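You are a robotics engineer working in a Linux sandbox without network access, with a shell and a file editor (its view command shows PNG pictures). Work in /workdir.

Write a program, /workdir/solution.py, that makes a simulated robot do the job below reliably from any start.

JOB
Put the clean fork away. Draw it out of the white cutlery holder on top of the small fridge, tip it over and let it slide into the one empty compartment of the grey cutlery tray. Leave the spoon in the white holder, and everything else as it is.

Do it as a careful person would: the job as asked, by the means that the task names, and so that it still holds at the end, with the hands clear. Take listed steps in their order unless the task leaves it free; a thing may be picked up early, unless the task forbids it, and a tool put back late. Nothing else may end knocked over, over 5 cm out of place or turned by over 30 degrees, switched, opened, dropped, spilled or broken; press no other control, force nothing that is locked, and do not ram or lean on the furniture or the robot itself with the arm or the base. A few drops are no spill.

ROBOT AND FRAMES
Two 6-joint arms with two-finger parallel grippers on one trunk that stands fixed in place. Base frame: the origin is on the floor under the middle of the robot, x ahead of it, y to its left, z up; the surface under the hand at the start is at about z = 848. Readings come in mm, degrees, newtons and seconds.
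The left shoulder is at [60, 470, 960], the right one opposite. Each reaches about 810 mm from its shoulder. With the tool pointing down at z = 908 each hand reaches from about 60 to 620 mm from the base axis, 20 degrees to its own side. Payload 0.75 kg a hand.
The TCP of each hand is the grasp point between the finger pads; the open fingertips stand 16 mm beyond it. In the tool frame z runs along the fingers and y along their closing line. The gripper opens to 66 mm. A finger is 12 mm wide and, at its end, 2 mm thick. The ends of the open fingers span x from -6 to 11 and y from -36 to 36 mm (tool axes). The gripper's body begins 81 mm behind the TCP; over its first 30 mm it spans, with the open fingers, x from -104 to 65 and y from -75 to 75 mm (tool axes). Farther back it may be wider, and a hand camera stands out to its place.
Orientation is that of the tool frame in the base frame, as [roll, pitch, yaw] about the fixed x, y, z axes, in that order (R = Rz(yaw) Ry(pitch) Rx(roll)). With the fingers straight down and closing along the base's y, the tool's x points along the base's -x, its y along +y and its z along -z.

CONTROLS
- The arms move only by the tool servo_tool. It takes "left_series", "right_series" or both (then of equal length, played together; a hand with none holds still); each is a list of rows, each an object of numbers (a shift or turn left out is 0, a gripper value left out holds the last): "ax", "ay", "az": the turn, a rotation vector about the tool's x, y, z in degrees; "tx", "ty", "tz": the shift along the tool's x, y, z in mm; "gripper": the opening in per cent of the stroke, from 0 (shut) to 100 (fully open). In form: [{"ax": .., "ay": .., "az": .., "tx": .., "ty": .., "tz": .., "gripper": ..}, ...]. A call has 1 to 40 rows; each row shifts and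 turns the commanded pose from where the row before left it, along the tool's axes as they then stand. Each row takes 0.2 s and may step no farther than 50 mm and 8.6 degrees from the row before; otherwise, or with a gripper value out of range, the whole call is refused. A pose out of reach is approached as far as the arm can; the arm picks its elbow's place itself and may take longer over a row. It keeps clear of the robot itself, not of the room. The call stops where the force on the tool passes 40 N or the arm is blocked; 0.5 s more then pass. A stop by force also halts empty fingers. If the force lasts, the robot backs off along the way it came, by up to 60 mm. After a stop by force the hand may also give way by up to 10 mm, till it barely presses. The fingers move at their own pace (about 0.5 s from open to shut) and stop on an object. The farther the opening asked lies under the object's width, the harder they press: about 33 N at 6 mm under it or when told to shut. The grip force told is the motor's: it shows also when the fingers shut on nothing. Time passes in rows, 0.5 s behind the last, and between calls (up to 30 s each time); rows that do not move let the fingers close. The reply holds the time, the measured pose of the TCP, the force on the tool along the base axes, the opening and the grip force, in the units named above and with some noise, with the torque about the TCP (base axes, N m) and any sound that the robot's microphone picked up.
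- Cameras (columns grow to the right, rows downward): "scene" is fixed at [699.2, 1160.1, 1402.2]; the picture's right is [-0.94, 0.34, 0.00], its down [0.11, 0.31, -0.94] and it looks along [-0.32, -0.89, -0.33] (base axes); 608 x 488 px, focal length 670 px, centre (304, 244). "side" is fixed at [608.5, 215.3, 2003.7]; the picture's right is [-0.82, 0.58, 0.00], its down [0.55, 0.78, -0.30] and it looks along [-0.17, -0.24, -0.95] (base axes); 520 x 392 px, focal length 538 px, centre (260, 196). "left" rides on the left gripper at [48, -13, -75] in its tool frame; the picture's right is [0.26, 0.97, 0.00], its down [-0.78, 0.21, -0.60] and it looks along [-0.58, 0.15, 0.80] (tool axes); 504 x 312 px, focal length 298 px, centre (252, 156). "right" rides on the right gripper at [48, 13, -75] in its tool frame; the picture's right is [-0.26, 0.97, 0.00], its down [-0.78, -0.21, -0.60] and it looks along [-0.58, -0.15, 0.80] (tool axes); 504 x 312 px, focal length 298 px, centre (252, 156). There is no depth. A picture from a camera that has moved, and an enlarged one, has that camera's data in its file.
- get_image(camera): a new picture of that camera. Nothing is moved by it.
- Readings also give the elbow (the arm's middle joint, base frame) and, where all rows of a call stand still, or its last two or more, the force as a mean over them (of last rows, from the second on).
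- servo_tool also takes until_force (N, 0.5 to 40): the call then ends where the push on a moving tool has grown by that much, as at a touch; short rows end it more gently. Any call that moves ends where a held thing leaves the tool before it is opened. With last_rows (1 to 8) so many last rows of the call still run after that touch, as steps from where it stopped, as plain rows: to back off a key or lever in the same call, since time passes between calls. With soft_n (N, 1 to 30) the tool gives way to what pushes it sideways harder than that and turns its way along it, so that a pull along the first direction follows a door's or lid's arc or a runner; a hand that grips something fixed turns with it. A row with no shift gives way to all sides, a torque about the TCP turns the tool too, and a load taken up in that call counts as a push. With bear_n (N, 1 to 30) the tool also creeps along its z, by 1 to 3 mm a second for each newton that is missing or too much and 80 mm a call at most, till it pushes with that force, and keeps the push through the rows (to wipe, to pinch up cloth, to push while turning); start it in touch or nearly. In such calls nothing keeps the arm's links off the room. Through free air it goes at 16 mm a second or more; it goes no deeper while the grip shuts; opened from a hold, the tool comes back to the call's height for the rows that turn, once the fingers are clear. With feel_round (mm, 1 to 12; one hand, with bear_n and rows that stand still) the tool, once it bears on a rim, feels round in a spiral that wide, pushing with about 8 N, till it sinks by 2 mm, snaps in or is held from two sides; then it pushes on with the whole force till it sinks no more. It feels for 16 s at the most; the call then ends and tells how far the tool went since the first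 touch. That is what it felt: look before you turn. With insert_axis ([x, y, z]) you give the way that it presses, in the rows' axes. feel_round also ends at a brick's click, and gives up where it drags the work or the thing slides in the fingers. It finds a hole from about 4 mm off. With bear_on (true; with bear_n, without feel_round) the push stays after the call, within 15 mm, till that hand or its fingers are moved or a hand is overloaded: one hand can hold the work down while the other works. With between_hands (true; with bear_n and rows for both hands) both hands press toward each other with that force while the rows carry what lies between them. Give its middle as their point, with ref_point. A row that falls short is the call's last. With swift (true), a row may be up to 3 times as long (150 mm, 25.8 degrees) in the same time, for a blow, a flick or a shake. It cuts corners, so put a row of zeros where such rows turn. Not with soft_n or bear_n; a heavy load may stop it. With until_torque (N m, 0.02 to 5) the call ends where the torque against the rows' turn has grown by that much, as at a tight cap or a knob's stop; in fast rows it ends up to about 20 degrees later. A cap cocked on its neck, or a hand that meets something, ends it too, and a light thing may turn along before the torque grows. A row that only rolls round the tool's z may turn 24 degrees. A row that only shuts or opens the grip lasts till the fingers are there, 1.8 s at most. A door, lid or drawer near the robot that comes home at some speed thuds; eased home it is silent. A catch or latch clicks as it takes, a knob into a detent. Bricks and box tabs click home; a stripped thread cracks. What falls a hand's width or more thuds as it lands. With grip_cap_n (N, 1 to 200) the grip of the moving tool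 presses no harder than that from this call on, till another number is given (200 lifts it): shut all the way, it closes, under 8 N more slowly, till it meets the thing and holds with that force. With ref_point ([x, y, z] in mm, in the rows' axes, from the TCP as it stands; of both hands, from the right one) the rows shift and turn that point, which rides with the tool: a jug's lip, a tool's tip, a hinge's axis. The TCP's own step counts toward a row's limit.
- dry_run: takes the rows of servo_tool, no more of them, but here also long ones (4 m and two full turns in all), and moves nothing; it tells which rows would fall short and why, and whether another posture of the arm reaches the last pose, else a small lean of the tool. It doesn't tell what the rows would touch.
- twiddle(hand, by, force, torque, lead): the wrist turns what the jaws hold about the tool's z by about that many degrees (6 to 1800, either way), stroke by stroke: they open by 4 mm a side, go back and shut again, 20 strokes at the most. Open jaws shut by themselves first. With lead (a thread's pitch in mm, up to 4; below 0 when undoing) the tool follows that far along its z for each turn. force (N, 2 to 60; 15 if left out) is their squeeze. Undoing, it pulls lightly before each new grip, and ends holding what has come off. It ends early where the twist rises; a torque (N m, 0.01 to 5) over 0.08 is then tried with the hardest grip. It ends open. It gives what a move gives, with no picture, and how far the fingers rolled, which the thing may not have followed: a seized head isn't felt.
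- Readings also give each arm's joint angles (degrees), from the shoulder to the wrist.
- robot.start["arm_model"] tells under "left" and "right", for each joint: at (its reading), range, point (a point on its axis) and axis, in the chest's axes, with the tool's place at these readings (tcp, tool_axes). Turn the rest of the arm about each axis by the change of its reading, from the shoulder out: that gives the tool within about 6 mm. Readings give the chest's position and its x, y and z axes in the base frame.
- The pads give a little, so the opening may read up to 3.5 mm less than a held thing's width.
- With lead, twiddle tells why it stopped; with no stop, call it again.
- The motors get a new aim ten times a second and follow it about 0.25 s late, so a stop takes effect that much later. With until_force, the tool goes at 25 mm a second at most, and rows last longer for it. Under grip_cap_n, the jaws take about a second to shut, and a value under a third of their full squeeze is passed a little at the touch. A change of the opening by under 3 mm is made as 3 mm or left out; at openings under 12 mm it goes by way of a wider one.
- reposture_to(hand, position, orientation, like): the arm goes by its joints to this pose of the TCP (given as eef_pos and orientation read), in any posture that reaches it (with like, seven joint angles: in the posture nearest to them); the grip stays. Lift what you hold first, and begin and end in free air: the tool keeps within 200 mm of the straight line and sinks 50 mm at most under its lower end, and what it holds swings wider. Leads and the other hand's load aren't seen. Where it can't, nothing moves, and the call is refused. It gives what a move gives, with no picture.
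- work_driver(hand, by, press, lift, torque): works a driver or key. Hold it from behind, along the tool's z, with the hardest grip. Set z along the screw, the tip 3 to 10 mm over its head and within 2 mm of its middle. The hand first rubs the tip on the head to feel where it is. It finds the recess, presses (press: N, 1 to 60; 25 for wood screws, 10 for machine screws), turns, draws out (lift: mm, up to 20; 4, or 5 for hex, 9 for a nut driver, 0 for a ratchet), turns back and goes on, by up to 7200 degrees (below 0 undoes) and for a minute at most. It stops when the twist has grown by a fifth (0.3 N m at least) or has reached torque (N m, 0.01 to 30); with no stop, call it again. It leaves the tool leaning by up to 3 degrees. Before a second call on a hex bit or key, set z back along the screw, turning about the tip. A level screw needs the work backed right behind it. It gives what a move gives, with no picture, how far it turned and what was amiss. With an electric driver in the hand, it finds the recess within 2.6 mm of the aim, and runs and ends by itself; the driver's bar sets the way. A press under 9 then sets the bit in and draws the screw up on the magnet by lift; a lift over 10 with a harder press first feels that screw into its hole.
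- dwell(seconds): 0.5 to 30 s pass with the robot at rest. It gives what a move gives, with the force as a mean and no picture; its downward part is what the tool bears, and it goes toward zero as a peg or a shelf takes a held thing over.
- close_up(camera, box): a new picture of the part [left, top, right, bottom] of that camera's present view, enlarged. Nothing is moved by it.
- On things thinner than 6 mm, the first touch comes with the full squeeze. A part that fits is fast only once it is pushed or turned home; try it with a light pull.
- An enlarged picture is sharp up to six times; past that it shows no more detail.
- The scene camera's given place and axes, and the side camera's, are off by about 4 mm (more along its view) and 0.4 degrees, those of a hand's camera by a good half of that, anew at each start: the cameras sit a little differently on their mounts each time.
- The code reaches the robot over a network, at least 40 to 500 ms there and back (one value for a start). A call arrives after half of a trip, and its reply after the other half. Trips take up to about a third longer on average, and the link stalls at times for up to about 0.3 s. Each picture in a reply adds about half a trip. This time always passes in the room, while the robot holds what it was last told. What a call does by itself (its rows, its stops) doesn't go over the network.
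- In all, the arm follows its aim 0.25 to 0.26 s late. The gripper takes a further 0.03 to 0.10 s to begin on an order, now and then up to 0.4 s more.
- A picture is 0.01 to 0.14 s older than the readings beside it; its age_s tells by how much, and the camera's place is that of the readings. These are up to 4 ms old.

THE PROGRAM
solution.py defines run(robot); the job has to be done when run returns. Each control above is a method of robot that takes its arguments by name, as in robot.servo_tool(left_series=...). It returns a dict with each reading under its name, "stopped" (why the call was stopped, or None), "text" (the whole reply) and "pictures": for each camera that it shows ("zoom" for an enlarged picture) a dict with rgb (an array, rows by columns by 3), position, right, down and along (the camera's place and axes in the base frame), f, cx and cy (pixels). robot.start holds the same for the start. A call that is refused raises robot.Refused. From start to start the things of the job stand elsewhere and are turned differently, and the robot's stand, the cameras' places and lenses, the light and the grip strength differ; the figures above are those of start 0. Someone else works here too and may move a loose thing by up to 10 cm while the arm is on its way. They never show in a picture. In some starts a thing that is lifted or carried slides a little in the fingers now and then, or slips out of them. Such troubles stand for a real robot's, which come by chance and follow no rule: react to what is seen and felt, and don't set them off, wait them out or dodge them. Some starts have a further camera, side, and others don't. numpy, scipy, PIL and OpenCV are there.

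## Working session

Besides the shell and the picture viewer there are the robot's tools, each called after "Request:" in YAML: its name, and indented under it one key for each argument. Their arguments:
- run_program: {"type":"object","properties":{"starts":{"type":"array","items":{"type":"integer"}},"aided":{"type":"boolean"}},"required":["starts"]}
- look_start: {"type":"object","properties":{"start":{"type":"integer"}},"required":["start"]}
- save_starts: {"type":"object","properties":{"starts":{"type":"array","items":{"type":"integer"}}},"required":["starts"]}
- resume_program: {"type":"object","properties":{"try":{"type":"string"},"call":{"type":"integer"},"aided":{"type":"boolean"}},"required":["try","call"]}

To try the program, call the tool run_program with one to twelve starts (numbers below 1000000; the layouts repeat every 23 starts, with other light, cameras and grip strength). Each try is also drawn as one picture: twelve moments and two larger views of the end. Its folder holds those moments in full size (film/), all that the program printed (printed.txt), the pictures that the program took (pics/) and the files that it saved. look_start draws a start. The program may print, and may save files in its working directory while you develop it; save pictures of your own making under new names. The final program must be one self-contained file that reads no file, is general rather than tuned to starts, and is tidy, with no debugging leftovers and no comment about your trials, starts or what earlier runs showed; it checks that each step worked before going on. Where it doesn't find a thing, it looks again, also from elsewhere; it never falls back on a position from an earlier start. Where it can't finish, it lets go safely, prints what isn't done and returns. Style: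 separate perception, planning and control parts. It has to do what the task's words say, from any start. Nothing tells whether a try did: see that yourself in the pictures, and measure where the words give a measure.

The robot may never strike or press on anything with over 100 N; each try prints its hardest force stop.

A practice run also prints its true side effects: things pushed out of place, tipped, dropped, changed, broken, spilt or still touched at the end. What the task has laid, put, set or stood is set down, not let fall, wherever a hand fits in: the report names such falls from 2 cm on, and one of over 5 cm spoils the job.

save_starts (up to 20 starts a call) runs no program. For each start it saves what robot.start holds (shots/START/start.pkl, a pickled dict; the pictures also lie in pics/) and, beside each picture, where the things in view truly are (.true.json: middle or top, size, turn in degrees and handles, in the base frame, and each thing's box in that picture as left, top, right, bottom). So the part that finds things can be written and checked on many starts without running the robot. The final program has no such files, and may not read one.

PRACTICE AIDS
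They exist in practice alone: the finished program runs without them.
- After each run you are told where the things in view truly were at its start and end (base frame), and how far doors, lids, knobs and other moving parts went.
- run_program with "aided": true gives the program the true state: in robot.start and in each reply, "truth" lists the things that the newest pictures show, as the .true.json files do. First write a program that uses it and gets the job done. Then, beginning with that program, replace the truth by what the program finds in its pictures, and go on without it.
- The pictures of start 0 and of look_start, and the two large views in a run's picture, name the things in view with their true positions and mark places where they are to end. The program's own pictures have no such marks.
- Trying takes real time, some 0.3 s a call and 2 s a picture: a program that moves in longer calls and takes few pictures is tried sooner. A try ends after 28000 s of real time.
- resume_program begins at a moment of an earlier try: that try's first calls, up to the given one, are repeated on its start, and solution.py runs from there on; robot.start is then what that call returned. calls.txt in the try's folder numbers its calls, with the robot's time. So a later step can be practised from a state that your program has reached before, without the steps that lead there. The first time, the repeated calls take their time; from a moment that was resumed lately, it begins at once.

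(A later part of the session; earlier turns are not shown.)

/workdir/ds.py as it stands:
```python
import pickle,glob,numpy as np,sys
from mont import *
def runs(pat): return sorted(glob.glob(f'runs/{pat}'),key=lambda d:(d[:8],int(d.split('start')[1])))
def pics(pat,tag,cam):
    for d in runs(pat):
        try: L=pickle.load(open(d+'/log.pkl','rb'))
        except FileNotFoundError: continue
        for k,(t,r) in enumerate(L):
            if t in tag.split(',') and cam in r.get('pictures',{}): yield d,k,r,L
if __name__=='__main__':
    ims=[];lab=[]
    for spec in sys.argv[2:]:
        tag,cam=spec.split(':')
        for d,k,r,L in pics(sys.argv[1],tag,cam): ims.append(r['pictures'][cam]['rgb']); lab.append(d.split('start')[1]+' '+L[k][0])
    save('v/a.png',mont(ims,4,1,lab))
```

```bash
cd /workdir; cat runs/011_start5/trace.txt | cut -c1-170; for s in 7 9 10 13 14; do echo == $s; grep '#' runs/011_start$s/trace.txt | cut -c1-120; done
```

```text
1 T2 find_tray:630 right [ 324 -222 1167] op 66.0 F [ 8 11 11]
2 find_tray:631 get_image [('fork', [639, 86, 947], 160, 66), ('holder', [645, 60, 917], 90, 0), ('y tray', [645, -220, 870], 90, 0)]
      fit TRAY m 0.47 g 0.41 d [59 -6  2] r [3 0 0]
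      fit TRAY m 0.47 g 0.41 d [58 -6  3] r [3 0 0]
3 T5 find_tray:635 right [ 317 -262 1114] op 66.0 F [10 10 10]
4 find_tray:636 get_image [('fork', [639, 86, 947], 160, 66), ('y tray', [645, -220, 870], 90, 0), ('holder', [645, 60, 917], 90, 0)]
      fit TRAY m 0.49 g 0.39 d [ 2 -4  1] r [0 0 0]
      fit TRAY m 0.49 g 0.39 d [ 2 -4  1] r [0 0 0]
   # clutter [0.28 0.6  0.05 0.36] [0.99 1.   1.   0.96]
5 T8 find_fork_in_holder:648 left [ 360  189 1144] op 66.0 F [  9 -10   8]
6 find_fork_in_holder:649 get_image [('fork', [639, 86, 947], 160, 66), ('holder', [645, 60, 917], 90, 0), ('y tray', [645, -220, 870], 90, 0)]
      fit HOLDER m 0.35 g 0.35 d [ 56 -14 -25] r [0 4 1]
      fit HOLDER m 0.35 g 0.35 d [ 57 -14 -25] r [0 4 2]
7 T13 find_fork_in_holder:653 left [ 519  134 1072] op 66.0 F [-15  11  -7]
8 find_fork_in_holder:654 get_image [('fork', [639, 86, 947], 160, 66), ('holder', [645, 60, 917], 90, 0), ('y tray', [645, -220, 870], 90, 0)]
      fit HOLDER m 0.39 g 0.35 d [ 1 -3 12] r [-1  0 -1]
      fit HOLDER m 0.39 g 0.35 d [ 1 -3 11] r [-1  0 -1]
9 rim_closely:670 close_up [('fork', [639, 86, 947], 160, 66), ('holder', [645, 60, 917], 90, 0), ('y tray', [645, -220, 870], 90, 0)]
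      fit HOLDER m 0.38 g 0.30 d [0 1 1] r [0 0 0]
10 T20 find_fork_in_holder:659 left [ 582  220 1054] op 66.0 F [1 0 5]
11 find_fork_in_holder:660 get_image [('fork', [639, 86, 947], 160, 66), ('holder', [645, 60, 917], 90, 0), ('y tray', [645, -220, 870], 90, 0)]
      fit HOLDER m 0.45 g 0.45 d [ 12 -17  33] r [-3 -3 -2]
      fit HOLDER m 0.44 g 0.44 d [ 12 -17  33] r [-3 -3 -2]
12 rim_closely:670 close_up [('fork', [639, 86, 947], 160, 66), ('holder', [645, 60, 917], 90, 0), ('y tray', [645, -220, 870], 90, 0)]
      fit HOLDER m 0.46 g 0.38 d [0 2 1] r [0 0 0]
      fit TINES m 0.20 g 0.20 d [-1  0  0] r [ 0  0 -5]
      fit TINES m 0.18 g 0.18 d [-12  -2  -4] r [ -1   1 -10]
      fit TINES m 0.08 g 0.07 d [-2  2  1] r [  3  -1 -17]
      fit TINES m 0.08 g 0.07 d [ 0 -2 -1] r [  1  -1 -16]
      fit TINES m 0.03 g 0.02 d [-2  3 -1] r [-1  0 -1]
      fit TINES m 0.05 g 0.04 d [ 6 -1  0] r [ 2  1 -3]
      fit TINES m 0.14 g 0.14 d [-1 -1  2] r [ 3 -5  5]
      fit TINES m 0.10 g 0.10 d [-3  8  1] r [-3  1  5]
      fit TINES m 0.03 g 0.02 d [-2  2 -1] r [0 0 5]
      fit TINES m 0.03 g 0.02 d [-5  1 -2] r [-1  1 -3]
      fit TINES m 0.03 g 0.02 d [ 1 -3  4] r [ 0  0 -2]
      fit TINES m 0.05 g 0.04 d [5 1 1] r [-2  1  0]
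13 T25 draw_out:685 left [ 592  197 1069] op 66.0 F [-17   2  -2]
14 draw_out:686 get_image [('fork', [639, 86, 947], 160, 66), ('holder', [645, 60, 917], 90, 0), ('y tray', [645, -220, 870], 90, 0)]
      fit HOLDER m 0.42 g 0.42 d [-9  3 -6] r [ 1  1 -1]
15 T27 draw_out:689 left [ 607  135 1032] op 66.0 F [-20   5  -2]
16 draw_out:691 get_image [('fork', [639, 86, 947], 160, 66), ('holder', [645, 60, 917], 90, 0), ('y tray', [645, -220, 870], 90, 0)]
      fit HOLDER m 0.40 g 0.35 d [ 1  5 -2] r [1 0 0]
17 T29 draw_out:689 left [ 611   95 1015] op 66.0 F [-22   8  -1]
18 T30 draw_out:690 left [ 614   95 1017] op 66.0 F [-5  2  2]
19 draw_out:691 get_image [('fork', [639, 86, 947], 160, 66), ('holder', [645, 60, 917], 90, 0), ('y tray', [645, -220, 870], 90, 0)]
      fit HOLDER m 0.38 g 0.30 d [ 1  1 -2] r [0 0 0]
20 T31 draw_out:694 left [ 615   96 1016] op 66.0 F [-16   5   0]
21 T32 draw_out:694 left [ 615   97 1014] op 66.0 F [ 1 -2  3]
22 draw_out:695 get_image [('fork', [639, 86, 947], 160, 66), ('holder', [645, 60, 917], 90, 0), ('y tray', [645, -220, 870], 90, 0)]
      fit HOLDER m 0.37 g 0.29 d [0 0 0] r [0 0 0]
   # held [-55. -15.  31.] [ 0.85  0.19 -0.49] [ 0.6  1.  -0.6]
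23 T34 draw_out:699 left [ 615   98 1014] op 3.0 F [0 0 3]
   # opening 3.00
24 T36 draw_out:704 left [ 610  101 1030] op 2.8 F [ 2 -1 -7]
25 draw_out:705 get_image [('fork', [630, 90, 964], 158, 72), ('holder', [642, 62, 917], 91, 0), ('y tray', [645, -220, 870], 90, 0)]
      fit HOLDER m 0.47 g 0.15 d [-4  1 -2] r [0 1 0]
      fit HOLDER m 0.32 g 0.10 d [-1  2 -2] r [-3 -1  0]
   # stays/rides 0.15 0.10
26 T39 draw_out:709 left [ 600  104 1191] op 2.8 F [ 1  0 -6]
27 T42 hand_over:714 left [ 488   -2 1176] op 2.8 F [ 19 -12   2]
28 T42 hand_over:715 left [ 480   -1 1194] op 2.8 F [10 -5 -3]
29 T48 hand_over:718 right [ 441 -128 1096] op 66.0 F [1 0 6]
30 hand_over:719 get_image [('fork', [495, -31, 1131], 124, 79), ('y tray', [645, -220, 870], 90, 0), ('holder', [642, 62, 917], 91, 0)]
      fit STEM m 0.47 g 0.47 d [  8 -15  -4] r [ 5 -3 -2]
31 T51 hand_over:725 right [ 500 -134 1056] op 66.0 F [-18  -4   1]
32 T52 hand_over:726 right [ 501 -134 1063] op 66.0 F [-19  -3   0]
33 hand_over:727 get_image [('fork', [495, -31, 1133], 125, 79), ('y tray', [645, -220, 870], 90, 0), ('holder', [642, 62, 917], 91, 0)]
      fit STEM m 0.30 g 0.30 d [0 2 2] r [-2  2 -5]
34 T54 hand_over:725 right [ 508 -100 1074] op 66.0 F [-2 -1 -8]
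35 T55 hand_over:726 right [ 506  -97 1092] op 66.0 F [-2 -3 -8]
36 hand_over:727 get_image [('fork', [495, -31, 1134], 125, 79), ('holder', [642, 62, 917], 91, 0), ('y tray', [645, -220, 870], 90, 0)]
      fit STEM m 0.29 g 0.29 d [-2  4  5] r [0 0 0]
37 T57 hand_over:725 right [ 507  -60 1124] op 66.0 F [-20 -10  -3]
38 T58 hand_over:726 right [ 513  -58 1104] op 66.0 F [-11  -5   1]
39 T59 hand_over:726 right [ 514  -57 1102] op 66.0 F [-11  -4   2]
40 hand_over:727 get_image [('fork', [495, -31, 1135], 125, 79), ('holder', [642, 62, 917], 91, 0), ('y tray', [645, -220, 870], 90, 0)]
      fit STEM m 0.32 g 0.32 d [-3  3  3] r [1 0 2]
41 T60 hand_over:730 right [ 512  -55 1099] op 66.0 F [-20 -10  -1]
42 T61 hand_over:730 right [ 511  -53 1103] op 66.0 F [-20  -9  -1]
43 hand_over:731 get_image [('fork', [494, -31, 1135], 125, 79), ('holder', [642, 62, 917], 91, 0), ('y tray', [645, -220, 870], 90, 0)]
      fit STEM m 0.35 g 0.35 d [0 0 1] r [0 0 0]
   # held [-41.   1.  23.] [-0.9   0.07  0.43] [-1.7  0.1 -0.3]
44 T63 hand_over:734 right [ 510  -53 1105] op 0.8 F [-12  -6   1]
   # opening 0.80
45 T64 hand_over:736 left [ 478    0 1200] op 44.8 F [ 8 -6 -1]
46 T66 hand_over:737 left [ 470   69 1205] op 44.8 F [ 15 -10   4]
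47 T67 hand_over:738 left [ 409  221 1232] op 65.8 F [12 -3  3]
48 lay_down:754 get_image [('fork', [493, -30, 1135], 131, 73), ('holder', [642, 62, 917], 91, 0), ('y tray', [645, -220, 870], 90, 0)]
      fit STEM m 0.37 g 0.07 d [-2  0 -1] r [ 0 -5  1]
   # inhand 0.37 [-40.   3.  23.] [-0.88  0.16  0.44] 0.50
49 T69 lay_down:755 right [ 516  -97 1088] op 0.5 F [22  9  0]
50 T76 lay_down:756 right [ 459 -175 1065] op 0.8 F [10  8  0]
51 lay_down:757 get_image [('fork', [502, -176, 1058], 5, 95), ('y tray', [645, -220, 870], 90, 0), ('holder', [642, 62, 917], 91, 0)]
      fit STEM m 0.46 g 0.09 d [-2 -1  0] r [-1  0  4]
   # inhand 0.46 [-39.   0.  22.] [-0.89  0.13  0.44] 0.80
      fit TRAY m 0.44 g 0.16 d [-1  0 -4] r [0 0 0]
      fit TRAY m 0.44 g 0.16 d [-1  0 -4] r [0 1 0]
52 T79 lay_down:758 right [ 522 -163  988] op 0.8 F [-17 -11   0]
53 lay_down:759 get_image [('fork', [565, -163, 979], 5, 96), ('y tray', [645, -220, 870], 90, 0), ('holder', [642, 62, 917], 91, 0)]
      fit STEM m 0.45 g 0.09 d [-2  0  0] r [-1  0  4]
   # inhand 0.45 [-40.   1.  23.] [-0.89  0.14  0.44] 0.80
      fit TRAY m 0.45 g 0.10 d [-1 -4  0] r [0 0 0]
      fit TRAY m 0.45 g 0.10 d [ 0 -4  0] r [0 0 0]
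54 T82 lay_down:761 right [ 608 -163  935] op 0.5 F [-26 -16   0]
55 T83 lay_down:762 right [ 608 -164  932] op 0.5 F [10  6  3]
56 T84 lay_down:762 right [ 604 -167  925] op 0.5 F [21 12  3]
57 T85 lay_down:762 right [ 605 -167  925] op 0.5 F [8 6 0]
58 T85 lay_down:762 right [ 606 -166  937] op 0.5 F [20 13  0]
59 lay_down:763 get_image [('fork', [648, -166, 929], 5, 96), ('y tray', [645, -220, 870], 90, 0), ('holder', [642, 62, 917], 91, 0)]
      fit STEM m 0.46 g 0.09 d [-2  0  0] r [-1  0  5]
   # inhand 0.46 [-40.   1.  23.] [-0.88  0.15  0.44] 0.50
      fit TRAY m 0.21 g 0.04 d [ 1 -1  2] r [0 0 0]
60 T88 lay_down:764 right [ 605 -168  890] op 0.5 F [23 15  1]
61 T89 lay_down:765 right [ 607 -168  893] op 0.5 F [-19 -11   0]
62 T90 lay_down:765 right [ 608 -168  888] op 0.5 F [-24 -15   0]
63 T91 lay_down:765 right [ 609 -165  887] op 0.5 F [6 3 7]
64 T92 lay_down:765 right [ 606 -165  882] op 0.5 F [8 6 5]
65 lay_down:766 get_image [('fork', [648, -165, 875], 5, 96), ('y tray', [645, -220, 870], 90, 0), ('holder', [642, 62, 917], 91, 0)]
      fit STEM m 0.52 g 0.11 d [-2  0  0] r [-2 -1  4]
   # inhand 0.52 [-40.   1.  22.] [-0.89  0.14  0.43] 0.50
66 T93 lay_down:767 right [ 605 -167  879] op 23.5 F [-17  -9  -2]
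67 T95 lay_down:768 right [ 565 -180  967] op 23.5 F [ 6  4 -4]
68 T97 inspect:772 right [ 510 -182 1015] op 65.5 F [19 13  4]
69 inspect:773 get_image [('fork', [645, -170, 861], 4, 140), ('y tray', [645, -220, 870], 90, 0), ('holder', [642, 62, 917], 91, 0)]
      fit TRAY m 0.49 g 0.29 d [1 2 0] r [0 0 0]
      fit TRAY m 0.49 g 0.29 d [1 2 0] r [0 0 0]
70 inspect:775 close_up [('fork', [645, -170, 861], 4, 140), ('y tray', [645, -220, 870], 90, 0), ('holder', [642, 62, 917], 91, 0)]
== 7
   # clutter [0.26 0.53 0.03 0.33] [1.   1.   1.   0.91]
   # held [-54. -15.  31.] [ 0.84  0.19 -0.51] [ 1.3 -0.5 -2.5]
   # opening 2.90
   # stays/rides 0.09 0.13
   # held [-41.   1.  24.] [-0.9   0.07  0.43] [-1.4 -0.2  0.6]
   # opening 0.90
   # inhand 0.41 [-40.   1.  24.] [-0.9   0.09  0.43] 0.90
   # inhand 0.39 [-41.   1.  24.] [-0.9   0.07  0.42] 0.90
   # inhand 0.40 [-41.   1.  24.] [-0.91  0.07  0.42] 0.90
   # inhand 0.49 [-41.   1.  23.] [-0.91  0.06  0.41] 0.90
   # inhand 0.48 [-42.  -0.  23.] [-0.91  0.05  0.42] 0.90
== 9
   # clutter [0.29 0.71 0.05 0.44] [0.99 1.   1.   0.95]
   # held [-57. -15.  27.] [ 0.88  0.19 -0.44] [ 0.1 -1.1 -1.8]
   # opening 2.90
   # stays/rides 0.10 0.08
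   # held [-38.   1.  23.] [-0.9   0.07  0.43] [ 1.2 -0.5 -0.5]
   # opening 0.00
   # inhand 0.40 [-36.   5.  23.] [-0.89  0.16  0.42] 0.00
   # inhand 0.44 [-38.   4.  23.] [-0.89  0.13  0.44] 0.00
   # inhand 0.46 [-38.   4.  23.] [-0.9   0.13  0.42] 0.00
   # inhand 0.50 [-39.   4.  23.] [-0.9   0.14  0.41] 0.00
   # inhand 0.51 [-38.   5.  22.] [-0.91  0.15  0.4 ] 0.00
== 10
   # clutter [0.47 0.63 0.05 0.3 ] [0.98 1.   1.   0.95]
   # held [-58. -15.  31.] [ 0.86  0.19 -0.47] [-1.9  0.6  0.7]
   # opening 2.70
   # stays/rides 0.11 0.11
   # held [-38.   1.  22.] [-0.9   0.07  0.44] [ 1.1  1.8 -1.7]
   # opening 1.20
   # inhand 0.32 [-40.   2.  24.] [-0.87  0.06  0.48] 1.20
   # inhand 0.25 [-39.  -0.  24.] [-0.86  0.03  0.51] 1.20
   # inhand 0.25 [-40.  -0.  24.] [-0.87  0.03  0.5 ] 1.20
   # inhand 0.28 [-40.   2.  24.] [-0.88  0.05  0.48] 1.20
   # inhand 0.35 [-40.   1.  23.] [-0.89  0.05  0.46] 1.20
== 13
   # clutter [0.36 0.62 0.05 0.29] [1.   1.   1.   0.89]
   # held [-56. -15.  27.] [ 0.89  0.19 -0.42] [ 1.8 -0.6 -0.9]
   # opening 2.90
   # stays/rides 0.10 0.12
   # held [-41.   1.  24.] [-0.9   0.07  0.43] [-1.2 -0.1  0.8]
   # opening 1.30
   # inhand 0.37 [-39.   2.  23.] [-0.9   0.14  0.42] 1.10
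   # inhand 0.46 [-40.   3.  24.] [-0.88  0.13  0.45] 1.10
   # inhand 0.44 [-40.   3.  24.] [-0.89  0.13  0.44] 1.10
   # inhand 0.36 [-40.   3.  24.] [-0.9   0.14  0.42] 1.10
   # inhand 0.51 [-39.   3.  23.] [-0.91  0.14  0.39] 1.10
== 14
   # clutter [0.2  0.57 0.04 0.36] [0.99 1.   1.   0.92]
   # held [-58. -15.  30.] [ 0.87  0.19 -0.46] [-1.   0.2  0.2]
   # opening 2.60
   # stays/rides 0.12 0.07
   # held [-40.   1.  21.] [-0.9   0.07  0.43] [-0.4 -0.6 -2.6]
   # opening 0.00
   # inhand 0.31 [-41.   0.  21.] [-0.89  0.08  0.45] 0.00
   # inhand 0.24 [-42.  -0.  21.] [-0.9   0.08  0.44] 0.00
   # inhand 0.31 [-41.  -1.  22.] [-0.88  0.05  0.48] 0.00
   # inhand 0.33 [-42.  -1.  21.] [-0.89  0.07  0.45] 0.00
   # inhand 0.38 [-42.  -1.  22.] [-0.89  0.05  0.46] 0.00
```

View /workdir/runs/011_start5/film.png

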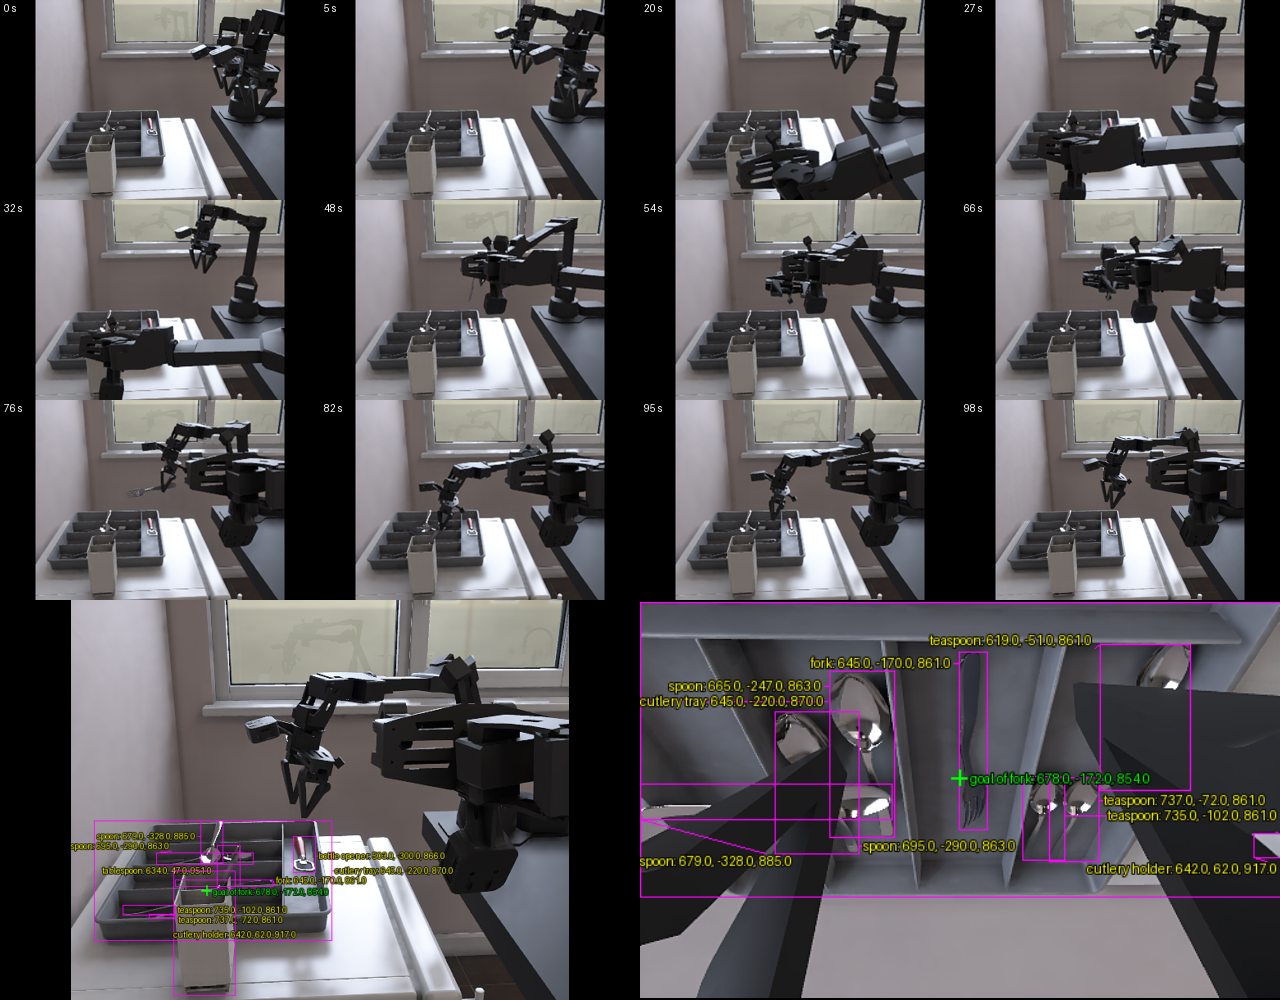

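```bash
cd /workdir; for s in 5 7 9 10 13 14; do echo == $s $(grep 'fit TINES' runs/011_start$s/trace.txt | awk '{print $6}'); done; python3 fits.py '011*' rim_closely - 4 300
```

```text
== 5 0.20 0.18 0.07 0.07 0.02 0.04 0.14 0.10 0.02 0.02 0.02 0.04
== 7 0.21 0.21 0.08 0.10 0.03 0.04 0.08 0.11 0.03 0.02 0.02 0.03
== 9 0.22 0.18 0.05 0.05 0.04 0.05 0.12 0.12 0.02 0.01 0.02 0.03
== 10 0.19 0.15 0.04 0.04 0.03 0.03 0.15 0.06 0.01 0.02 0.02 0.03
== 13 0.26 0.24 0.06 0.16 0.06 0.05 0.11 0.13 0.02 0.02 0.03 0.04
== 14 0.25 0.24 0.07 0.07 0.03 0.04 0.15 0.09 0.02 0.03 0.04 0.03
12
```

Request:
run_program:
  starts: [40,41,42,43,44,45,46,47,48,49,50,51]
  aided: true

```text
start 40: the program ran to its end; ended at 42 s after 29 calls; force stops 0; side effects: none; picture: runs/012_start40/film.png
truly, at the start (base frame, mm): fork middle [562.0, 136.0, 947.0], turned 160.0 degrees; cutlery tray top [601.0, -122.0, 854.0], turned 90.0 degrees; tablespoon middle [560.0, 95.0, 951.0], turned -175.0 degrees; bottle opener middle [426.0, -250.0, 866.0], turned 94.0 degrees; teaspoon middle [542.0, -1.0, 861.0], turned 180.0 degrees; spoon middle [588.0, -197.0, 863.0], turned 179.0 degrees; cutlery tray middle [568.0, -170.0, 870.0], turned 90.0 degrees; spoon middle [618.0, -240.0, 863.0], turned -179.0 degrees; spoon middle [602.0, -278.0, 885.0], turned 89.0 degrees; cutlery holder middle [568.0, 110.0, 917.0], turned 90.0 degrees
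truly, at the end (base frame, mm): fork middle [574.0, 131.0, 942.0], turned -10.0 degrees; cutlery tray top [601.0, -122.0, 854.0], turned 90.0 degrees; tablespoon middle [554.0, 97.0, 951.0], turned -172.0 degrees; cutlery holder middle [561.0, 112.0, 917.0], turned 92.0 degrees; teaspoon middle [542.0, -1.0, 861.0], turned 180.0 degrees; bottle opener middle [426.0, -250.0, 866.0], turned 94.0 degrees; teaspoon middle [660.0, -22.0, 861.0], turned -180.0 degrees; teaspoon middle [658.0, -52.0, 861.0], turned -180.0 degrees; cutlery tray middle [568.0, -170.0, 870.0], turned 90.0 degrees; spoon middle [588.0, -197.0, 863.0], turned 179.0 degrees; spoon middle [618.0, -240.0, 863.0], turned -179.0 degrees; spoon middle [602.0, -278.0, 885.0], turned 89.0 degrees
24 draw_out:709 !! stopped in row 5 (left hand): the held thing left the tool; the commanded pose is now the measured one ['stopped in row 5 (left hand): the held thing left the tool; the commanded pose is now the measured one']
Not done: stopped in row 5 (left hand): the held thing left the tool; the commanded pose is now the measured one

start 41: the program ran to its end; ended at 109 s after 61 calls; force stops 0; side effects: none; picture: runs/012_start41/film.png
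truly, at the start (base frame, mm): fork middle [547.0, 136.0, 947.0], turned 160.0 degrees; cutlery tray top [586.0, -122.0, 854.0], turned 90.0 degrees; tablespoon middle [545.0, 95.0, 951.0], turned -175.0 degrees; cutlery holder middle [553.0, 110.0, 917.0], turned 90.0 degrees; bottle opener middle [411.0, -250.0, 866.0], turned 94.0 degrees; teaspoon middle [527.0, -1.0, 861.0], turned 180.0 degrees; spoon middle [573.0, -197.0, 863.0], turned 179.0 degrees; cutlery tray middle [553.0, -170.0, 870.0], turned 90.0 degrees; spoon middle [603.0, -240.0, 863.0], turned -179.0 degrees; spoon middle [587.0, -278.0, 885.0], turned 89.0 degrees; teaspoon middle [643.0, -52.0, 861.0], turned -180.0 degrees; teaspoon middle [645.0, -22.0, 861.0], turned -180.0 degrees
truly, at the end (base frame, mm): fork middle [556.0, -129.0, 861.0], turned -1.0 degrees; cutlery tray top [586.0, -122.0, 854.0], turned 90.0 degrees; tablespoon middle [543.0, 95.0, 951.0], turned -174.0 degrees; bottle opener middle [411.0, -250.0, 866.0], turned 94.0 degrees; cutlery tray middle [553.0, -170.0, 870.0], turned 90.0 degrees; spoon middle [573.0, -197.0, 863.0], turned 179.0 degrees; teaspoon middle [527.0, -1.0, 861.0], turned 180.0 degrees; spoon middle [603.0, -240.0, 863.0], turned -179.0 degrees; spoon middle [587.0, -278.0, 885.0], turned 89.0 degrees; teaspoon middle [643.0, -52.0, 861.0], turned -180.0 degrees; teaspoon middle [645.0, -22.0, 861.0], turned -180.0 degrees; cutlery holder middle [551.0, 111.0, 917.0], turned 91.0 degrees

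start 42: the program ran to its end; ended at 94 s after 68 calls; force stops 0; side effects: none; picture: runs/012_start42/film.png
truly, at the start (base frame, mm): fork middle [535.0, 136.0, 947.0], turned 160.0 degrees; cutlery tray top [574.0, -122.0, 854.0], turned 90.0 degrees; tablespoon middle [533.0, 95.0, 951.0], turned -175.0 degrees; bottle opener middle [399.0, -250.0, 866.0], turned 94.0 degrees; spoon middle [561.0, -197.0, 863.0], turned 179.0 degrees; cutlery tray middle [541.0, -170.0, 870.0], turned 90.0 degrees; teaspoon middle [515.0, -1.0, 861.0], turned -180.0 degrees; spoon middle [591.0, -240.0, 863.0], turned -179.0 degrees; spoon middle [575.0, -278.0, 885.0], turned 89.0 degrees; teaspoon middle [631.0, -52.0, 861.0], turned -180.0 degrees; cutlery holder middle [541.0, 110.0, 917.0], turned 90.0 degrees; teaspoon middle [633.0, -22.0, 861.0], turned -180.0 degrees
truly, at the end (base frame, mm): fork middle [535.0, -131.0, 861.0], turned -2.0 degrees; cutlery tray top [567.0, -117.0, 854.0], turned 90.0 degrees; tablespoon middle [533.0, 95.0, 951.0], turned -174.0 degrees; bottle opener middle [393.0, -247.0, 866.0], turned 94.0 degrees; spoon middle [554.0, -192.0, 863.0], turned 179.0 degrees; cutlery tray middle [534.0, -165.0, 870.0], turned 90.0 degrees; teaspoon middle [508.0, 6.0, 861.0], turned -180.0 degrees; spoon middle [585.0, -234.0, 863.0], turned -179.0 degrees; spoon middle [569.0, -274.0, 885.0], turned 88.0 degrees; teaspoon middle [624.0, -45.0, 861.0], turned -180.0 degrees; teaspoon middle [626.0, -15.0, 861.0], turned -180.0 degrees; cutlery holder middle [540.0, 111.0, 917.0], turned 91.0 degrees

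start 43: the program ran to its end; ended at 113 s after 73 calls; force stops 0; side effects: none; picture: runs/012_start43/film.png
truly, at the start (base frame, mm): fork middle [603.0, 36.0, 947.0], turned 160.0 degrees; cutlery tray top [642.0, -222.0, 854.0], turned 90.0 degrees; tablespoon middle [601.0, -5.0, 951.0], turned -175.0 degrees; bottle opener middle [467.0, -350.0, 866.0], turned 94.0 degrees; teaspoon middle [583.0, -101.0, 861.0], turned 180.0 degrees; cutlery holder middle [609.0, 10.0, 917.0], turned 90.0 degrees; cutlery tray middle [609.0, -270.0, 870.0], turned 90.0 degrees; spoon middle [629.0, -297.0, 863.0], turned 179.0 degrees; spoon middle [659.0, -340.0, 863.0], turned -179.0 degrees; teaspoon middle [699.0, -152.0, 861.0], turned -180.0 degrees; teaspoon middle [701.0, -122.0, 861.0], turned -180.0 degrees; spoon middle [643.0, -378.0, 885.0], turned 89.0 degrees
truly, at the end (base frame, mm): fork middle [616.0, -226.0, 861.0], turned 1.0 degrees; cutlery tray top [642.0, -222.0, 854.0], turned 90.0 degrees; tablespoon middle [600.0, -4.0, 951.0], turned -174.0 degrees; bottle opener middle [467.0, -350.0, 866.0], turned 94.0 degrees; cutlery tray middle [609.0, -270.0, 870.0], turned 90.0 degrees; spoon middle [629.0, -297.0, 863.0], turned 179.0 degrees; teaspoon middle [583.0, -101.0, 861.0], turned 180.0 degrees; spoon middle [659.0, -340.0, 863.0], turned -179.0 degrees; spoon middle [643.0, -378.0, 885.0], turned 89.0 degrees; teaspoon middle [699.0, -152.0, 861.0], turned -180.0 degrees; teaspoon middle [701.0, -122.0, 861.0], turned -180.0 degrees; cutlery holder middle [607.0, 11.0, 917.0], turned 90.0 degrees

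start 44: the program ran to its end; ended at 89 s after 54 calls; force stops 0; side effects: none; picture: runs/012_start44/film.png
truly, at the start (base frame, mm): fork middle [562.0, 136.0, 947.0], turned 160.0 degrees; cutlery tray top [601.0, -122.0, 854.0], turned 90.0 degrees; tablespoon middle [560.0, 95.0, 951.0], turned -175.0 degrees; bottle opener middle [426.0, -250.0, 866.0], turned 94.0 degrees; teaspoon middle [542.0, -1.0, 861.0], turned -180.0 degrees; spoon middle [588.0, -197.0, 863.0], turned 179.0 degrees; cutlery tray middle [568.0, -170.0, 870.0], turned 90.0 degrees; cutlery holder middle [568.0, 110.0, 917.0], turned 90.0 degrees; spoon middle [618.0, -240.0, 863.0], turned -179.0 degrees; spoon middle [602.0, -278.0, 885.0], turned 89.0 degrees; teaspoon middle [658.0, -52.0, 861.0], turned -180.0 degrees; teaspoon middle [660.0, -22.0, 861.0], turned -180.0 degrees
truly, at the end (base frame, mm): fork middle [576.0, -120.0, 861.0], turned 8.0 degrees; cutlery tray top [601.0, -122.0, 854.0], turned 90.0 degrees; tablespoon middle [568.0, 93.0, 951.0], turned -176.0 degrees; bottle opener middle [426.0, -250.0, 866.0], turned 94.0 degrees; cutlery tray middle [568.0, -170.0, 870.0], turned 90.0 degrees; spoon middle [588.0, -197.0, 863.0], turned 179.0 degrees; teaspoon middle [542.0, -1.0, 861.0], turned -180.0 degrees; spoon middle [618.0, -240.0, 863.0], turned -179.0 degrees; spoon middle [602.0, -278.0, 885.0], turned 89.0 degrees; teaspoon middle [658.0, -52.0, 861.0], turned -180.0 degrees; teaspoon middle [660.0, -22.0, 861.0], turned -180.0 degrees; cutlery holder middle [577.0, 109.0, 917.0], turned 87.0 degrees

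start 45: the program ran to its end; ended at 120 s after 67 calls; force stops 0; side effects: none; picture: runs/012_start45/film.png
truly, at the start (base frame, mm): fork middle [547.0, 136.0, 947.0], turned 160.0 degrees; cutlery tray top [586.0, -122.0, 854.0], turned 90.0 degrees; tablespoon middle [545.0, 95.0, 951.0], turned -175.0 degrees; bottle opener middle [411.0, -250.0, 866.0], turned 94.0 degrees; teaspoon middle [527.0, -1.0, 861.0], turned 180.0 degrees; spoon middle [573.0, -197.0, 863.0], turned 179.0 degrees; cutlery tray middle [553.0, -170.0, 870.0], turned 90.0 degrees; cutlery holder middle [553.0, 110.0, 917.0], turned 90.0 degrees; spoon middle [603.0, -240.0, 863.0], turned -179.0 degrees; spoon middle [587.0, -278.0, 885.0], turned 89.0 degrees; teaspoon middle [643.0, -52.0, 861.0], turned -180.0 degrees; teaspoon middle [645.0, -22.0, 861.0], turned -180.0 degrees
truly, at the end (base frame, mm): fork middle [553.0, -128.0, 861.0], turned 0.0 degrees; cutlery tray top [586.0, -122.0, 854.0], turned 90.0 degrees; tablespoon middle [543.0, 95.0, 951.0], turned -173.0 degrees; bottle opener middle [411.0, -250.0, 866.0], turned 94.0 degrees; spoon middle [573.0, -197.0, 863.0], turned 179.0 degrees; cutlery tray middle [553.0, -170.0, 870.0], turned 90.0 degrees; teaspoon middle [527.0, -1.0, 861.0], turned 180.0 degrees; spoon middle [603.0, -240.0, 863.0], turned -179.0 degrees; spoon middle [587.0, -278.0, 885.0], turned 89.0 degrees; teaspoon middle [643.0, -52.0, 861.0], turned -180.0 degrees; teaspoon middle [645.0, -22.0, 861.0], turned -180.0 degrees; cutlery holder middle [550.0, 111.0, 917.0], turned 91.0 degrees

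start 46: the program ran to its end; ended at 89 s after 61 calls; force stops 0; side effects: none; picture: runs/012_start46/film.png
truly, at the start (base frame, mm): fork middle [530.0, 136.0, 947.0], turned 160.0 degrees; cutlery tray top [569.0, -122.0, 854.0], turned 90.0 degrees; tablespoon middle [528.0, 95.0, 951.0], turned -175.0 degrees; bottle opener middle [394.0, -250.0, 866.0], turned 94.0 degrees; teaspoon middle [510.0, -1.0, 861.0], turned 180.0 degrees; spoon middle [556.0, -197.0, 863.0], turned 179.0 degrees; cutlery tray middle [536.0, -170.0, 870.0], turned 90.0 degrees; cutlery holder middle [536.0, 110.0, 917.0], turned 90.0 degrees; spoon middle [586.0, -240.0, 863.0], turned -179.0 degrees; spoon middle [570.0, -278.0, 885.0], turned 89.0 degrees; teaspoon middle [626.0, -52.0, 861.0], turned -180.0 degrees; teaspoon middle [628.0, -22.0, 861.0], turned -180.0 degrees
truly, at the end (base frame, mm): fork middle [544.0, -126.0, 861.0], turned -2.0 degrees; cutlery tray top [569.0, -122.0, 854.0], turned 90.0 degrees; tablespoon middle [528.0, 95.0, 951.0], turned -175.0 degrees; bottle opener middle [394.0, -250.0, 866.0], turned 94.0 degrees; spoon middle [556.0, -197.0, 863.0], turned 179.0 degrees; cutlery tray middle [536.0, -170.0, 870.0], turned 90.0 degrees; teaspoon middle [510.0, -1.0, 861.0], turned 180.0 degrees; spoon middle [586.0, -240.0, 863.0], turned -179.0 degrees; spoon middle [570.0, -278.0, 885.0], turned 89.0 degrees; teaspoon middle [626.0, -52.0, 861.0], turned -180.0 degrees; teaspoon middle [628.0, -22.0, 861.0], turned -180.0 degrees; cutlery holder middle [536.0, 110.0, 917.0], turned 90.0 degrees

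start 47: the program ran to its end; ended at 110 s after 71 calls; force stops 0; side effects: none; picture: runs/012_start47/film.png
truly, at the start (base frame, mm): fork middle [522.0, 136.0, 947.0], turned 160.0 degrees; cutlery tray top [561.0, -122.0, 854.0], turned 90.0 degrees; tablespoon middle [520.0, 95.0, 951.0], turned -175.0 degrees; bottle opener middle [386.0, -250.0, 866.0], turned 94.0 degrees; teaspoon middle [502.0, -1.0, 861.0], turned 180.0 degrees; spoon middle [548.0, -197.0, 863.0], turned 179.0 degrees; cutlery tray middle [528.0, -170.0, 870.0], turned 90.0 degrees; spoon middle [578.0, -240.0, 863.0], turned -179.0 degrees; spoon middle [562.0, -278.0, 885.0], turned 89.0 degrees; cutlery holder middle [528.0, 110.0, 917.0], turned 90.0 degrees; teaspoon middle [618.0, -52.0, 861.0], turned -180.0 degrees; teaspoon middle [620.0, -22.0, 861.0], turned -180.0 degrees
truly, at the end (base frame, mm): fork middle [525.0, -125.0, 861.0], turned 8.0 degrees; cutlery tray top [561.0, -122.0, 854.0], turned 90.0 degrees; tablespoon middle [530.0, 89.0, 951.0], turned 176.0 degrees; bottle opener middle [386.0, -250.0, 866.0], turned 94.0 degrees; cutlery tray middle [528.0, -170.0, 870.0], turned 90.0 degrees; spoon middle [548.0, -197.0, 863.0], turned 179.0 degrees; teaspoon middle [502.0, -1.0, 861.0], turned 180.0 degrees; spoon middle [578.0, -240.0, 863.0], turned -179.0 degrees; spoon middle [562.0, -278.0, 885.0], turned 89.0 degrees; teaspoon middle [618.0, -52.0, 861.0], turned -180.0 degrees; teaspoon middle [620.0, -22.0, 861.0], turned -180.0 degrees; cutlery holder middle [540.0, 103.0, 917.0], turned 80.0 degrees

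start 48: the program ran to its end; ended at 97 s after 62 calls; force stops 0; side effects: none; picture: runs/012_start48/film.png
truly, at the start (base frame, mm): fork middle [509.0, 86.0, 947.0], turned 160.0 degrees; cutlery tray top [548.0, -172.0, 854.0], turned 90.0 degrees; tablespoon middle [507.0, 45.0, 951.0], turned -175.0 degrees; bottle opener middle [373.0, -300.0, 866.0], turned 94.0 degrees; teaspoon middle [489.0, -51.0, 861.0], turned 180.0 degrees; spoon middle [535.0, -247.0, 863.0], turned 179.0 degrees; cutlery tray middle [515.0, -220.0, 870.0], turned 90.0 degrees; spoon middle [565.0, -290.0, 863.0], turned -179.0 degrees; spoon middle [549.0, -328.0, 885.0], turned 89.0 degrees; cutlery holder middle [515.0, 60.0, 917.0], turned 90.0 degrees; teaspoon middle [605.0, -102.0, 861.0], turned -180.0 degrees; teaspoon middle [607.0, -72.0, 861.0], turned -180.0 degrees
truly, at the end (base frame, mm): fork middle [525.0, -177.0, 861.0], turned -2.0 degrees; cutlery tray top [548.0, -172.0, 854.0], turned 90.0 degrees; tablespoon middle [506.0, 45.0, 951.0], turned -175.0 degrees; cutlery tray middle [515.0, -220.0, 870.0], turned 90.0 degrees; bottle opener middle [373.0, -300.0, 866.0], turned 94.0 degrees; spoon middle [535.0, -247.0, 863.0], turned 179.0 degrees; teaspoon middle [489.0, -51.0, 861.0], turned 180.0 degrees; spoon middle [565.0, -290.0, 863.0], turned -179.0 degrees; spoon middle [549.0, -328.0, 885.0], turned 89.0 degrees; teaspoon middle [605.0, -102.0, 861.0], turned -180.0 degrees; teaspoon middle [607.0, -72.0, 861.0], turned -180.0 degrees; cutlery holder middle [514.0, 61.0, 917.0], turned 90.0 degrees

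start 49: the program ran to its end; ended at 106 s after 75 calls; force stops 0; side effects: none; picture: runs/012_start49/film.png
truly, at the start (base frame, mm): fork middle [606.0, 174.0, 941.0], turned 152.0 degrees; cutlery tray top [643.0, -90.0, 854.0], turned 90.0 degrees; tablespoon middle [602.0, 137.0, 948.0], turned 172.0 degrees; bottle opener middle [468.0, -218.0, 866.0], turned 94.0 degrees; teaspoon middle [584.0, 31.0, 861.0], turned 180.0 degrees; spoon middle [630.0, -165.0, 863.0], turned 179.0 degrees; cutlery tray middle [610.0, -138.0, 870.0], turned 90.0 degrees; spoon middle [660.0, -208.0, 863.0], turned -179.0 degrees
truly, at the end (base frame, mm): fork middle [607.0, -90.0, 861.0], turned 8.0 degrees; cutlery tray top [639.0, -92.0, 854.0], turned 91.0 degrees; tablespoon middle [601.0, 138.0, 948.0], turned 173.0 degrees; bottle opener middle [465.0, -222.0, 866.0], turned 95.0 degrees; cutlery tray middle [607.0, -140.0, 870.0], turned 91.0 degrees; spoon middle [627.0, -167.0, 863.0], turned 180.0 degrees; teaspoon middle [579.0, 28.0, 861.0], turned -179.0 degrees; spoon middle [657.0, -210.0, 863.0], turned -178.0 degrees; spoon middle [641.0, -248.0, 885.0], turned 90.0 degrees; teaspoon middle [695.0, -21.0, 861.0], turned -179.0 degrees; teaspoon middle [697.0, 9.0, 861.0], turned -179.0 degrees; cutlery holder middle [609.0, 148.0, 914.0], turned 91.0 degrees
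truly, parts that move: light switch rocker turns from -7 (shut) to 7 (open) degrees: 7 at the start, 7 to 7 on the way, 7 at the end

start 50: the program ran to its end; ended at 95 s after 55 calls; force stops 0; side effects: none; picture: runs/012_start50/film.png
truly, at the start (base frame, mm): fork middle [532.0, 86.0, 947.0], turned 160.0 degrees; cutlery tray top [571.0, -172.0, 854.0], turned 90.0 degrees; tablespoon middle [530.0, 45.0, 951.0], turned -175.0 degrees; bottle opener middle [396.0, -300.0, 866.0], turned 94.0 degrees; teaspoon middle [512.0, -51.0, 861.0], turned 180.0 degrees; cutlery tray middle [538.0, -220.0, 870.0], turned 90.0 degrees; spoon middle [558.0, -247.0, 863.0], turned 179.0 degrees; cutlery holder middle [538.0, 60.0, 917.0], turned 90.0 degrees; spoon middle [588.0, -290.0, 863.0], turned -179.0 degrees; teaspoon middle [628.0, -102.0, 861.0], turned -180.0 degrees; spoon middle [572.0, -328.0, 885.0], turned 89.0 degrees; teaspoon middle [630.0, -72.0, 861.0], turned -180.0 degrees
truly, at the end (base frame, mm): fork middle [542.0, -178.0, 861.0], turned 1.0 degrees; cutlery tray top [571.0, -172.0, 854.0], turned 90.0 degrees; tablespoon middle [529.0, 46.0, 951.0], turned -174.0 degrees; bottle opener middle [396.0, -300.0, 866.0], turned 94.0 degrees; spoon middle [558.0, -247.0, 863.0], turned 179.0 degrees; cutlery tray middle [538.0, -220.0, 870.0], turned 90.0 degrees; teaspoon middle [512.0, -51.0, 861.0], turned 180.0 degrees; spoon middle [588.0, -290.0, 863.0], turned -179.0 degrees; spoon middle [572.0, -328.0, 885.0], turned 89.0 degrees; teaspoon middle [628.0, -102.0, 861.0], turned -180.0 degrees; teaspoon middle [630.0, -72.0, 861.0], turned -180.0 degrees; cutlery holder middle [536.0, 61.0, 917.0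], turned 92.0 degrees

start 51: the program ran to its end; ended at 97 s after 71 calls; force stops 0; side effects: none; picture: runs/012_start51/film.png
truly, at the start (base frame, mm): fork middle [639.0, 86.0, 947.0], turned 160.0 degrees; cutlery tray top [678.0, -172.0, 854.0], turned 90.0 degrees; tablespoon middle [637.0, 45.0, 951.0], turned -175.0 degrees; bottle opener middle [503.0, -300.0, 866.0], turned 94.0 degrees; teaspoon middle [619.0, -51.0, 861.0], turned 180.0 degrees; spoon middle [665.0, -247.0, 863.0], turned 179.0 degrees; cutlery tray middle [645.0, -220.0, 870.0], turned 90.0 degrees; spoon middle [695.0, -290.0, 863.0], turned -179.0 degrees; spoon middle [679.0, -328.0, 885.0], turned 89.0 degrees
truly, at the end (base frame, mm): fork middle [648.0, -170.0, 861.0], turned 0.0 degrees; cutlery tray top [678.0, -172.0, 854.0], turned 90.0 degrees; tablespoon middle [635.0, 47.0, 951.0], turned -172.0 degrees; bottle opener middle [503.0, -300.0, 866.0], turned 94.0 degrees; cutlery tray middle [645.0, -220.0, 870.0], turned 90.0 degrees; spoon middle [665.0, -247.0, 863.0], turned 179.0 degrees; teaspoon middle [619.0, -51.0, 861.0], turned 180.0 degrees; spoon middle [695.0, -290.0, 863.0], turned -179.0 degrees; spoon middle [679.0, -328.0, 885.0], turned 89.0 degrees; teaspoon middle [735.0, -102.0, 861.0], turned -180.0 degrees; teaspoon middle [737.0, -72.0, 861.0], turned -180.0 degrees; cutlery holder middle [642.0, 62.0, 917.0], turned 93.0 degrees
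truly, parts that move: light switch rocker turns from -7 (shut) to 7 (open) degrees: 7 at the start, 7 to 7 on the way, 7 at the end
```

```bash
cd /workdir; for s in 40 41 42 43 44 45 46 47 48 49 50 51; do echo == $s $(grep 'fit TINES' runs/012_start$s/trace.txt | awk '{print $6}' | head -2) $(grep '# held' runs/012_start$s/trace.txt | head -1) $(grep '# opening' runs/012_start$s/trace.txt | awk '{print $3}'); done; sed -n '/draw_out/,$p' runs/012_start40/trace.txt | cut -c1-170; sed -n '/lay_down/,$p' runs/012_start42/trace.txt | grep -v 'fit STEM' | cut -c1-150
```

```text
== 40 0.24 0.19 # held [-58. -15. 27.] [ 0.89 0.19 -0.42] [-0.3 -0.8 -0.2] 3.00
== 41 0.24 0.19 # held [-57. -15. 25.] [ 0.89 0.19 -0.41] [ 1.3 -1.2 -1.1] 2.90 1.00
== 42 0.23 0.19 # held [-55. -15. 29.] [ 0.88 0.19 -0.45] [ 2.2 -0.8 -0.2] 2.70 1.20
== 43 0.22 0.19 # held [-59. -15. 28.] [ 0.88 0.19 -0.43] [-1.7 0.9 -0.4] 2.30 0.70
== 44 0.22 0.22 # held [-55. 15. 34.] [ 0.84 -0.19 -0.51] [-0.3 -2.6 0.1] 2.90 1.30
== 45 0.24 0.21 # held [-55. -15. 28.] [ 0.88 0.19 -0.44] [ 1.9 -0.5 -1. ] 2.80 0.00
== 46 0.22 0.17 # held [-57. -15. 32.] [ 0.84 0.19 -0.5 ] [-1.9 1. -1.1] 3.00 1.10
== 47 0.17 0.18 # held [-55. 15. 33.] [ 0.82 -0.19 -0.53] [-0.9 -1.3 -2.3] 2.70 2.40
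== 48 0.24 0.21 # held [-58. -15. 27.] [ 0.89 0.19 -0.42] [ 0.4 -0.2 -0.9] 2.80 0.00
== 49 0.25 0.21 # held [-54. -15. 31.] [ 0.85 0.19 -0.49] [ 1.4 -0.5 -0.9] 2.90 0.20
== 50 0.19 0.17 # held [-56. -15. 29.] [ 0.87 0.19 -0.45] [ 1.2 -1.5 0.1] 3.00 0.70
== 51 0.22 0.19 # held [-57. -15. 32.] [ 0.85 0.19 -0.5 ] [-1.9 -0.2 -0.5] 2.80 1.00
13 T27 draw_out:685 left [ 511  239 1046] op 66.0 F [-15   2   0]
14 draw_out:686 get_image [('fork', [562, 136, 947], 160, 66), ('holder', [568, 110, 917], 90, 0), ('y tray', [568, -170, 870], 90, 0)]
      fit HOLDER m 0.37 g 0.36 d [-1  7 -3] r [1 0 0]
15 T29 draw_out:689 left [ 513  182 1013] op 66.0 F [-12   4   1]
16 draw_out:691 get_image [('fork', [562, 136, 947], 160, 66), ('holder', [568, 110, 917], 90, 0), ('y tray', [568, -170, 870], 90, 0)]
      fit HOLDER m 0.36 g 0.31 d [ 3 -1  2] r [ 0 -1  0]
17 T31 draw_out:689 left [ 519  138 1000] op 66.0 F [-15   5   1]
18 draw_out:691 get_image [('fork', [562, 136, 947], 160, 66), ('holder', [568, 110, 917], 90, 0), ('y tray', [568, -170, 870], 90, 0)]
      fit HOLDER m 0.34 g 0.25 d [3 0 1] r [0 0 0]
19 T33 draw_out:694 left [ 522  137 1002] op 66.0 F [-14   5   0]
20 draw_out:695 get_image [('fork', [562, 136, 947], 160, 66), ('holder', [568, 110, 917], 90, 0), ('y tray', [568, -170, 870], 90, 0)]
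      fit HOLDER m 0.31 g 0.23 d [0 0 0] r [0 0 0]
   # held [-58. -15.  27.] [ 0.89  0.19 -0.42] [-0.3 -0.8 -0.2]
21 T34 draw_out:699 left [ 524  137 1004] op 3.0 F [-13   4   2]
   # opening 3.00
22 T36 draw_out:704 left [ 518  139 1025] op 3.0 F [ 1 -2 -9]
23 draw_out:705 get_image [('fork', [549, 140, 960], 161, 70), ('holder', [562, 111, 917], 93, 0), ('y tray', [568, -170, 870], 90, 0)]
      fit HOLDER m 0.45 g 0.09 d [-6  2 -3] r [0 1 0]
      fit HOLDER m 0.15 g 0.06 d [-4 -1  0] r [ 0 -4  1]
   # stays/rides 0.09 0.06
24 T39 draw_out:709 left [ 510  139 1093] op 0.0 F [ 1 -1  1]
  !! stopped in row 5 (left hand): the held thing left the tool; the commanded pose is now the measured one ['stopped in row 5 (left hand): the held thing left the tool; 
25 T41  right [ 226 -206 1100] op 66.0 F [0 2 2]
26  get_image [('fork', [574, 131, 942], -10, 115), ('holder', [561, 112, 917], 92, 0), ('y tray', [568, -170, 870], 90, 0)]
27  get_image [('fork', [574, 131, 942], -10, 115), ('holder', [561, 112, 917], 92, 0), ('y tray', [568, -170, 870], 90, 0)]
28  get_image [('fork', [574, 131, 942], -10, 115), ('holder', [561, 112, 917], 92, 0), ('y tray', [568, -170, 870], 90, 0)]
29  get_image [('fork', [574, 131, 942], -10, 115), ('holder', [561, 112, 917], 92, 0), ('y tray', [568, -170, 870], 90, 0)]
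51 lay_down:754 get_image [('fork', [499, -27, 1137], 121, 80), ('holder', [540, 111, 917], 91, 0), ('y tray', [541, -170, 870], 90, 0)]
   # inhand 0.39 [-40.   2.  28.] [-0.89  0.05  0.46] 1.20
52 T68 lay_down:755 right [ 521 -112 1104] op 1.2 F [24 10 -1]
53 T77 lay_down:756 right [ 340 -154 1045] op 1.2 F [11 14  3]
54 lay_down:757 get_image [('fork', [384, -147, 1038], 1, 89), ('y tray', [541, -170, 870], 90, 0), ('holder', [540, 111, 917], 91, 0)]
   # inhand 0.27 [-39.   0.  26.] [-0.9   0.03  0.43] 1.20
      fit TRAY m 0.42 g 0.16 d [7 7 6] r [ 1 -1 -1]
      fit TRAY m 0.43 g 0.16 d [7 7 6] r [ 1 -1 -1]
55 T80 lay_down:758 right [ 410 -136  972] op 1.2 F [-13 -13   0]
56 lay_down:759 get_image [('fork', [453, -127, 965], 2, 90), ('y tray', [541, -170, 870], 90, 0), ('holder', [540, 111, 917], 91, 0)]
   # inhand 0.29 [-40.   3.  27.] [-0.9   0.07  0.43] 1.20
      fit TRAY m 0.45 g 0.11 d [5 2 4] r [ 0  0 -1]
      fit TRAY m 0.46 g 0.11 d [4 2 4] r [ 0  0 -1]
57 T82 lay_down:761 right [ 502 -132  926] op 1.2 F [-18 -15   0]
58 lay_down:763 get_image [('fork', [545, -124, 919], 1, 90), ('y tray', [541, -170, 870], 90, 0), ('holder', [540, 111, 917], 91, 0)]
   # inhand 0.37 [-40.   4.  27.] [-0.9   0.07  0.43] 1.20
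      fit TRAY m 0.15 g 0.03 d [-2 -2 -3] r [-1  0  0]
59 T85 lay_down:764 right [ 504 -131  874] op 1.2 F [1 0 6]
60 T86 lay_down:765 right [ 501 -134  868] op 1.2 F [3 1 6]
61 T87 lay_down:765 right [ 501 -134  868] op 1.2 F [14 11  9]
62 T88 lay_down:765 right [ 500 -134  868] op 1.2 F [2 0 4]
63 lay_down:766 get_image [('fork', [542, -125, 866], 1, 89), ('y tray', [541, -170, 870], 90, 0), ('holder', [540, 111, 917], 91, 0)]
   # inhand 0.39 [-41.   1.  27.] [-0.9   0.04  0.43] 1.20
64 T89 lay_down:767 right [ 499 -136  868] op 23.8 F [5 1 8]
65 T91 lay_down:768 right [ 459 -128  954] op 24.2 F [-1 -2 -9]
66 T93 inspect:772 right [ 397 -153 1000] op 65.9 F [13 14  3]
67 inspect:773 get_image [('fork', [535, -131, 861], -2, 178), ('y tray', [534, -165, 870], 90, 0), ('holder', [540, 111, 917], 91, 0)]
      fit TRAY m 0.52 g 0.28 d [-8  9  3] r [1 0 1]
      fit TRAY m 0.52 g 0.28 d [-8  9  3] r [1 0 1]
68 inspect:775 close_up [('fork', [535, -131, 861], -2, 178), ('y tray', [534, -165, 870], 90, 0), ('holder', [540, 111, 917], 91, 0)]
```

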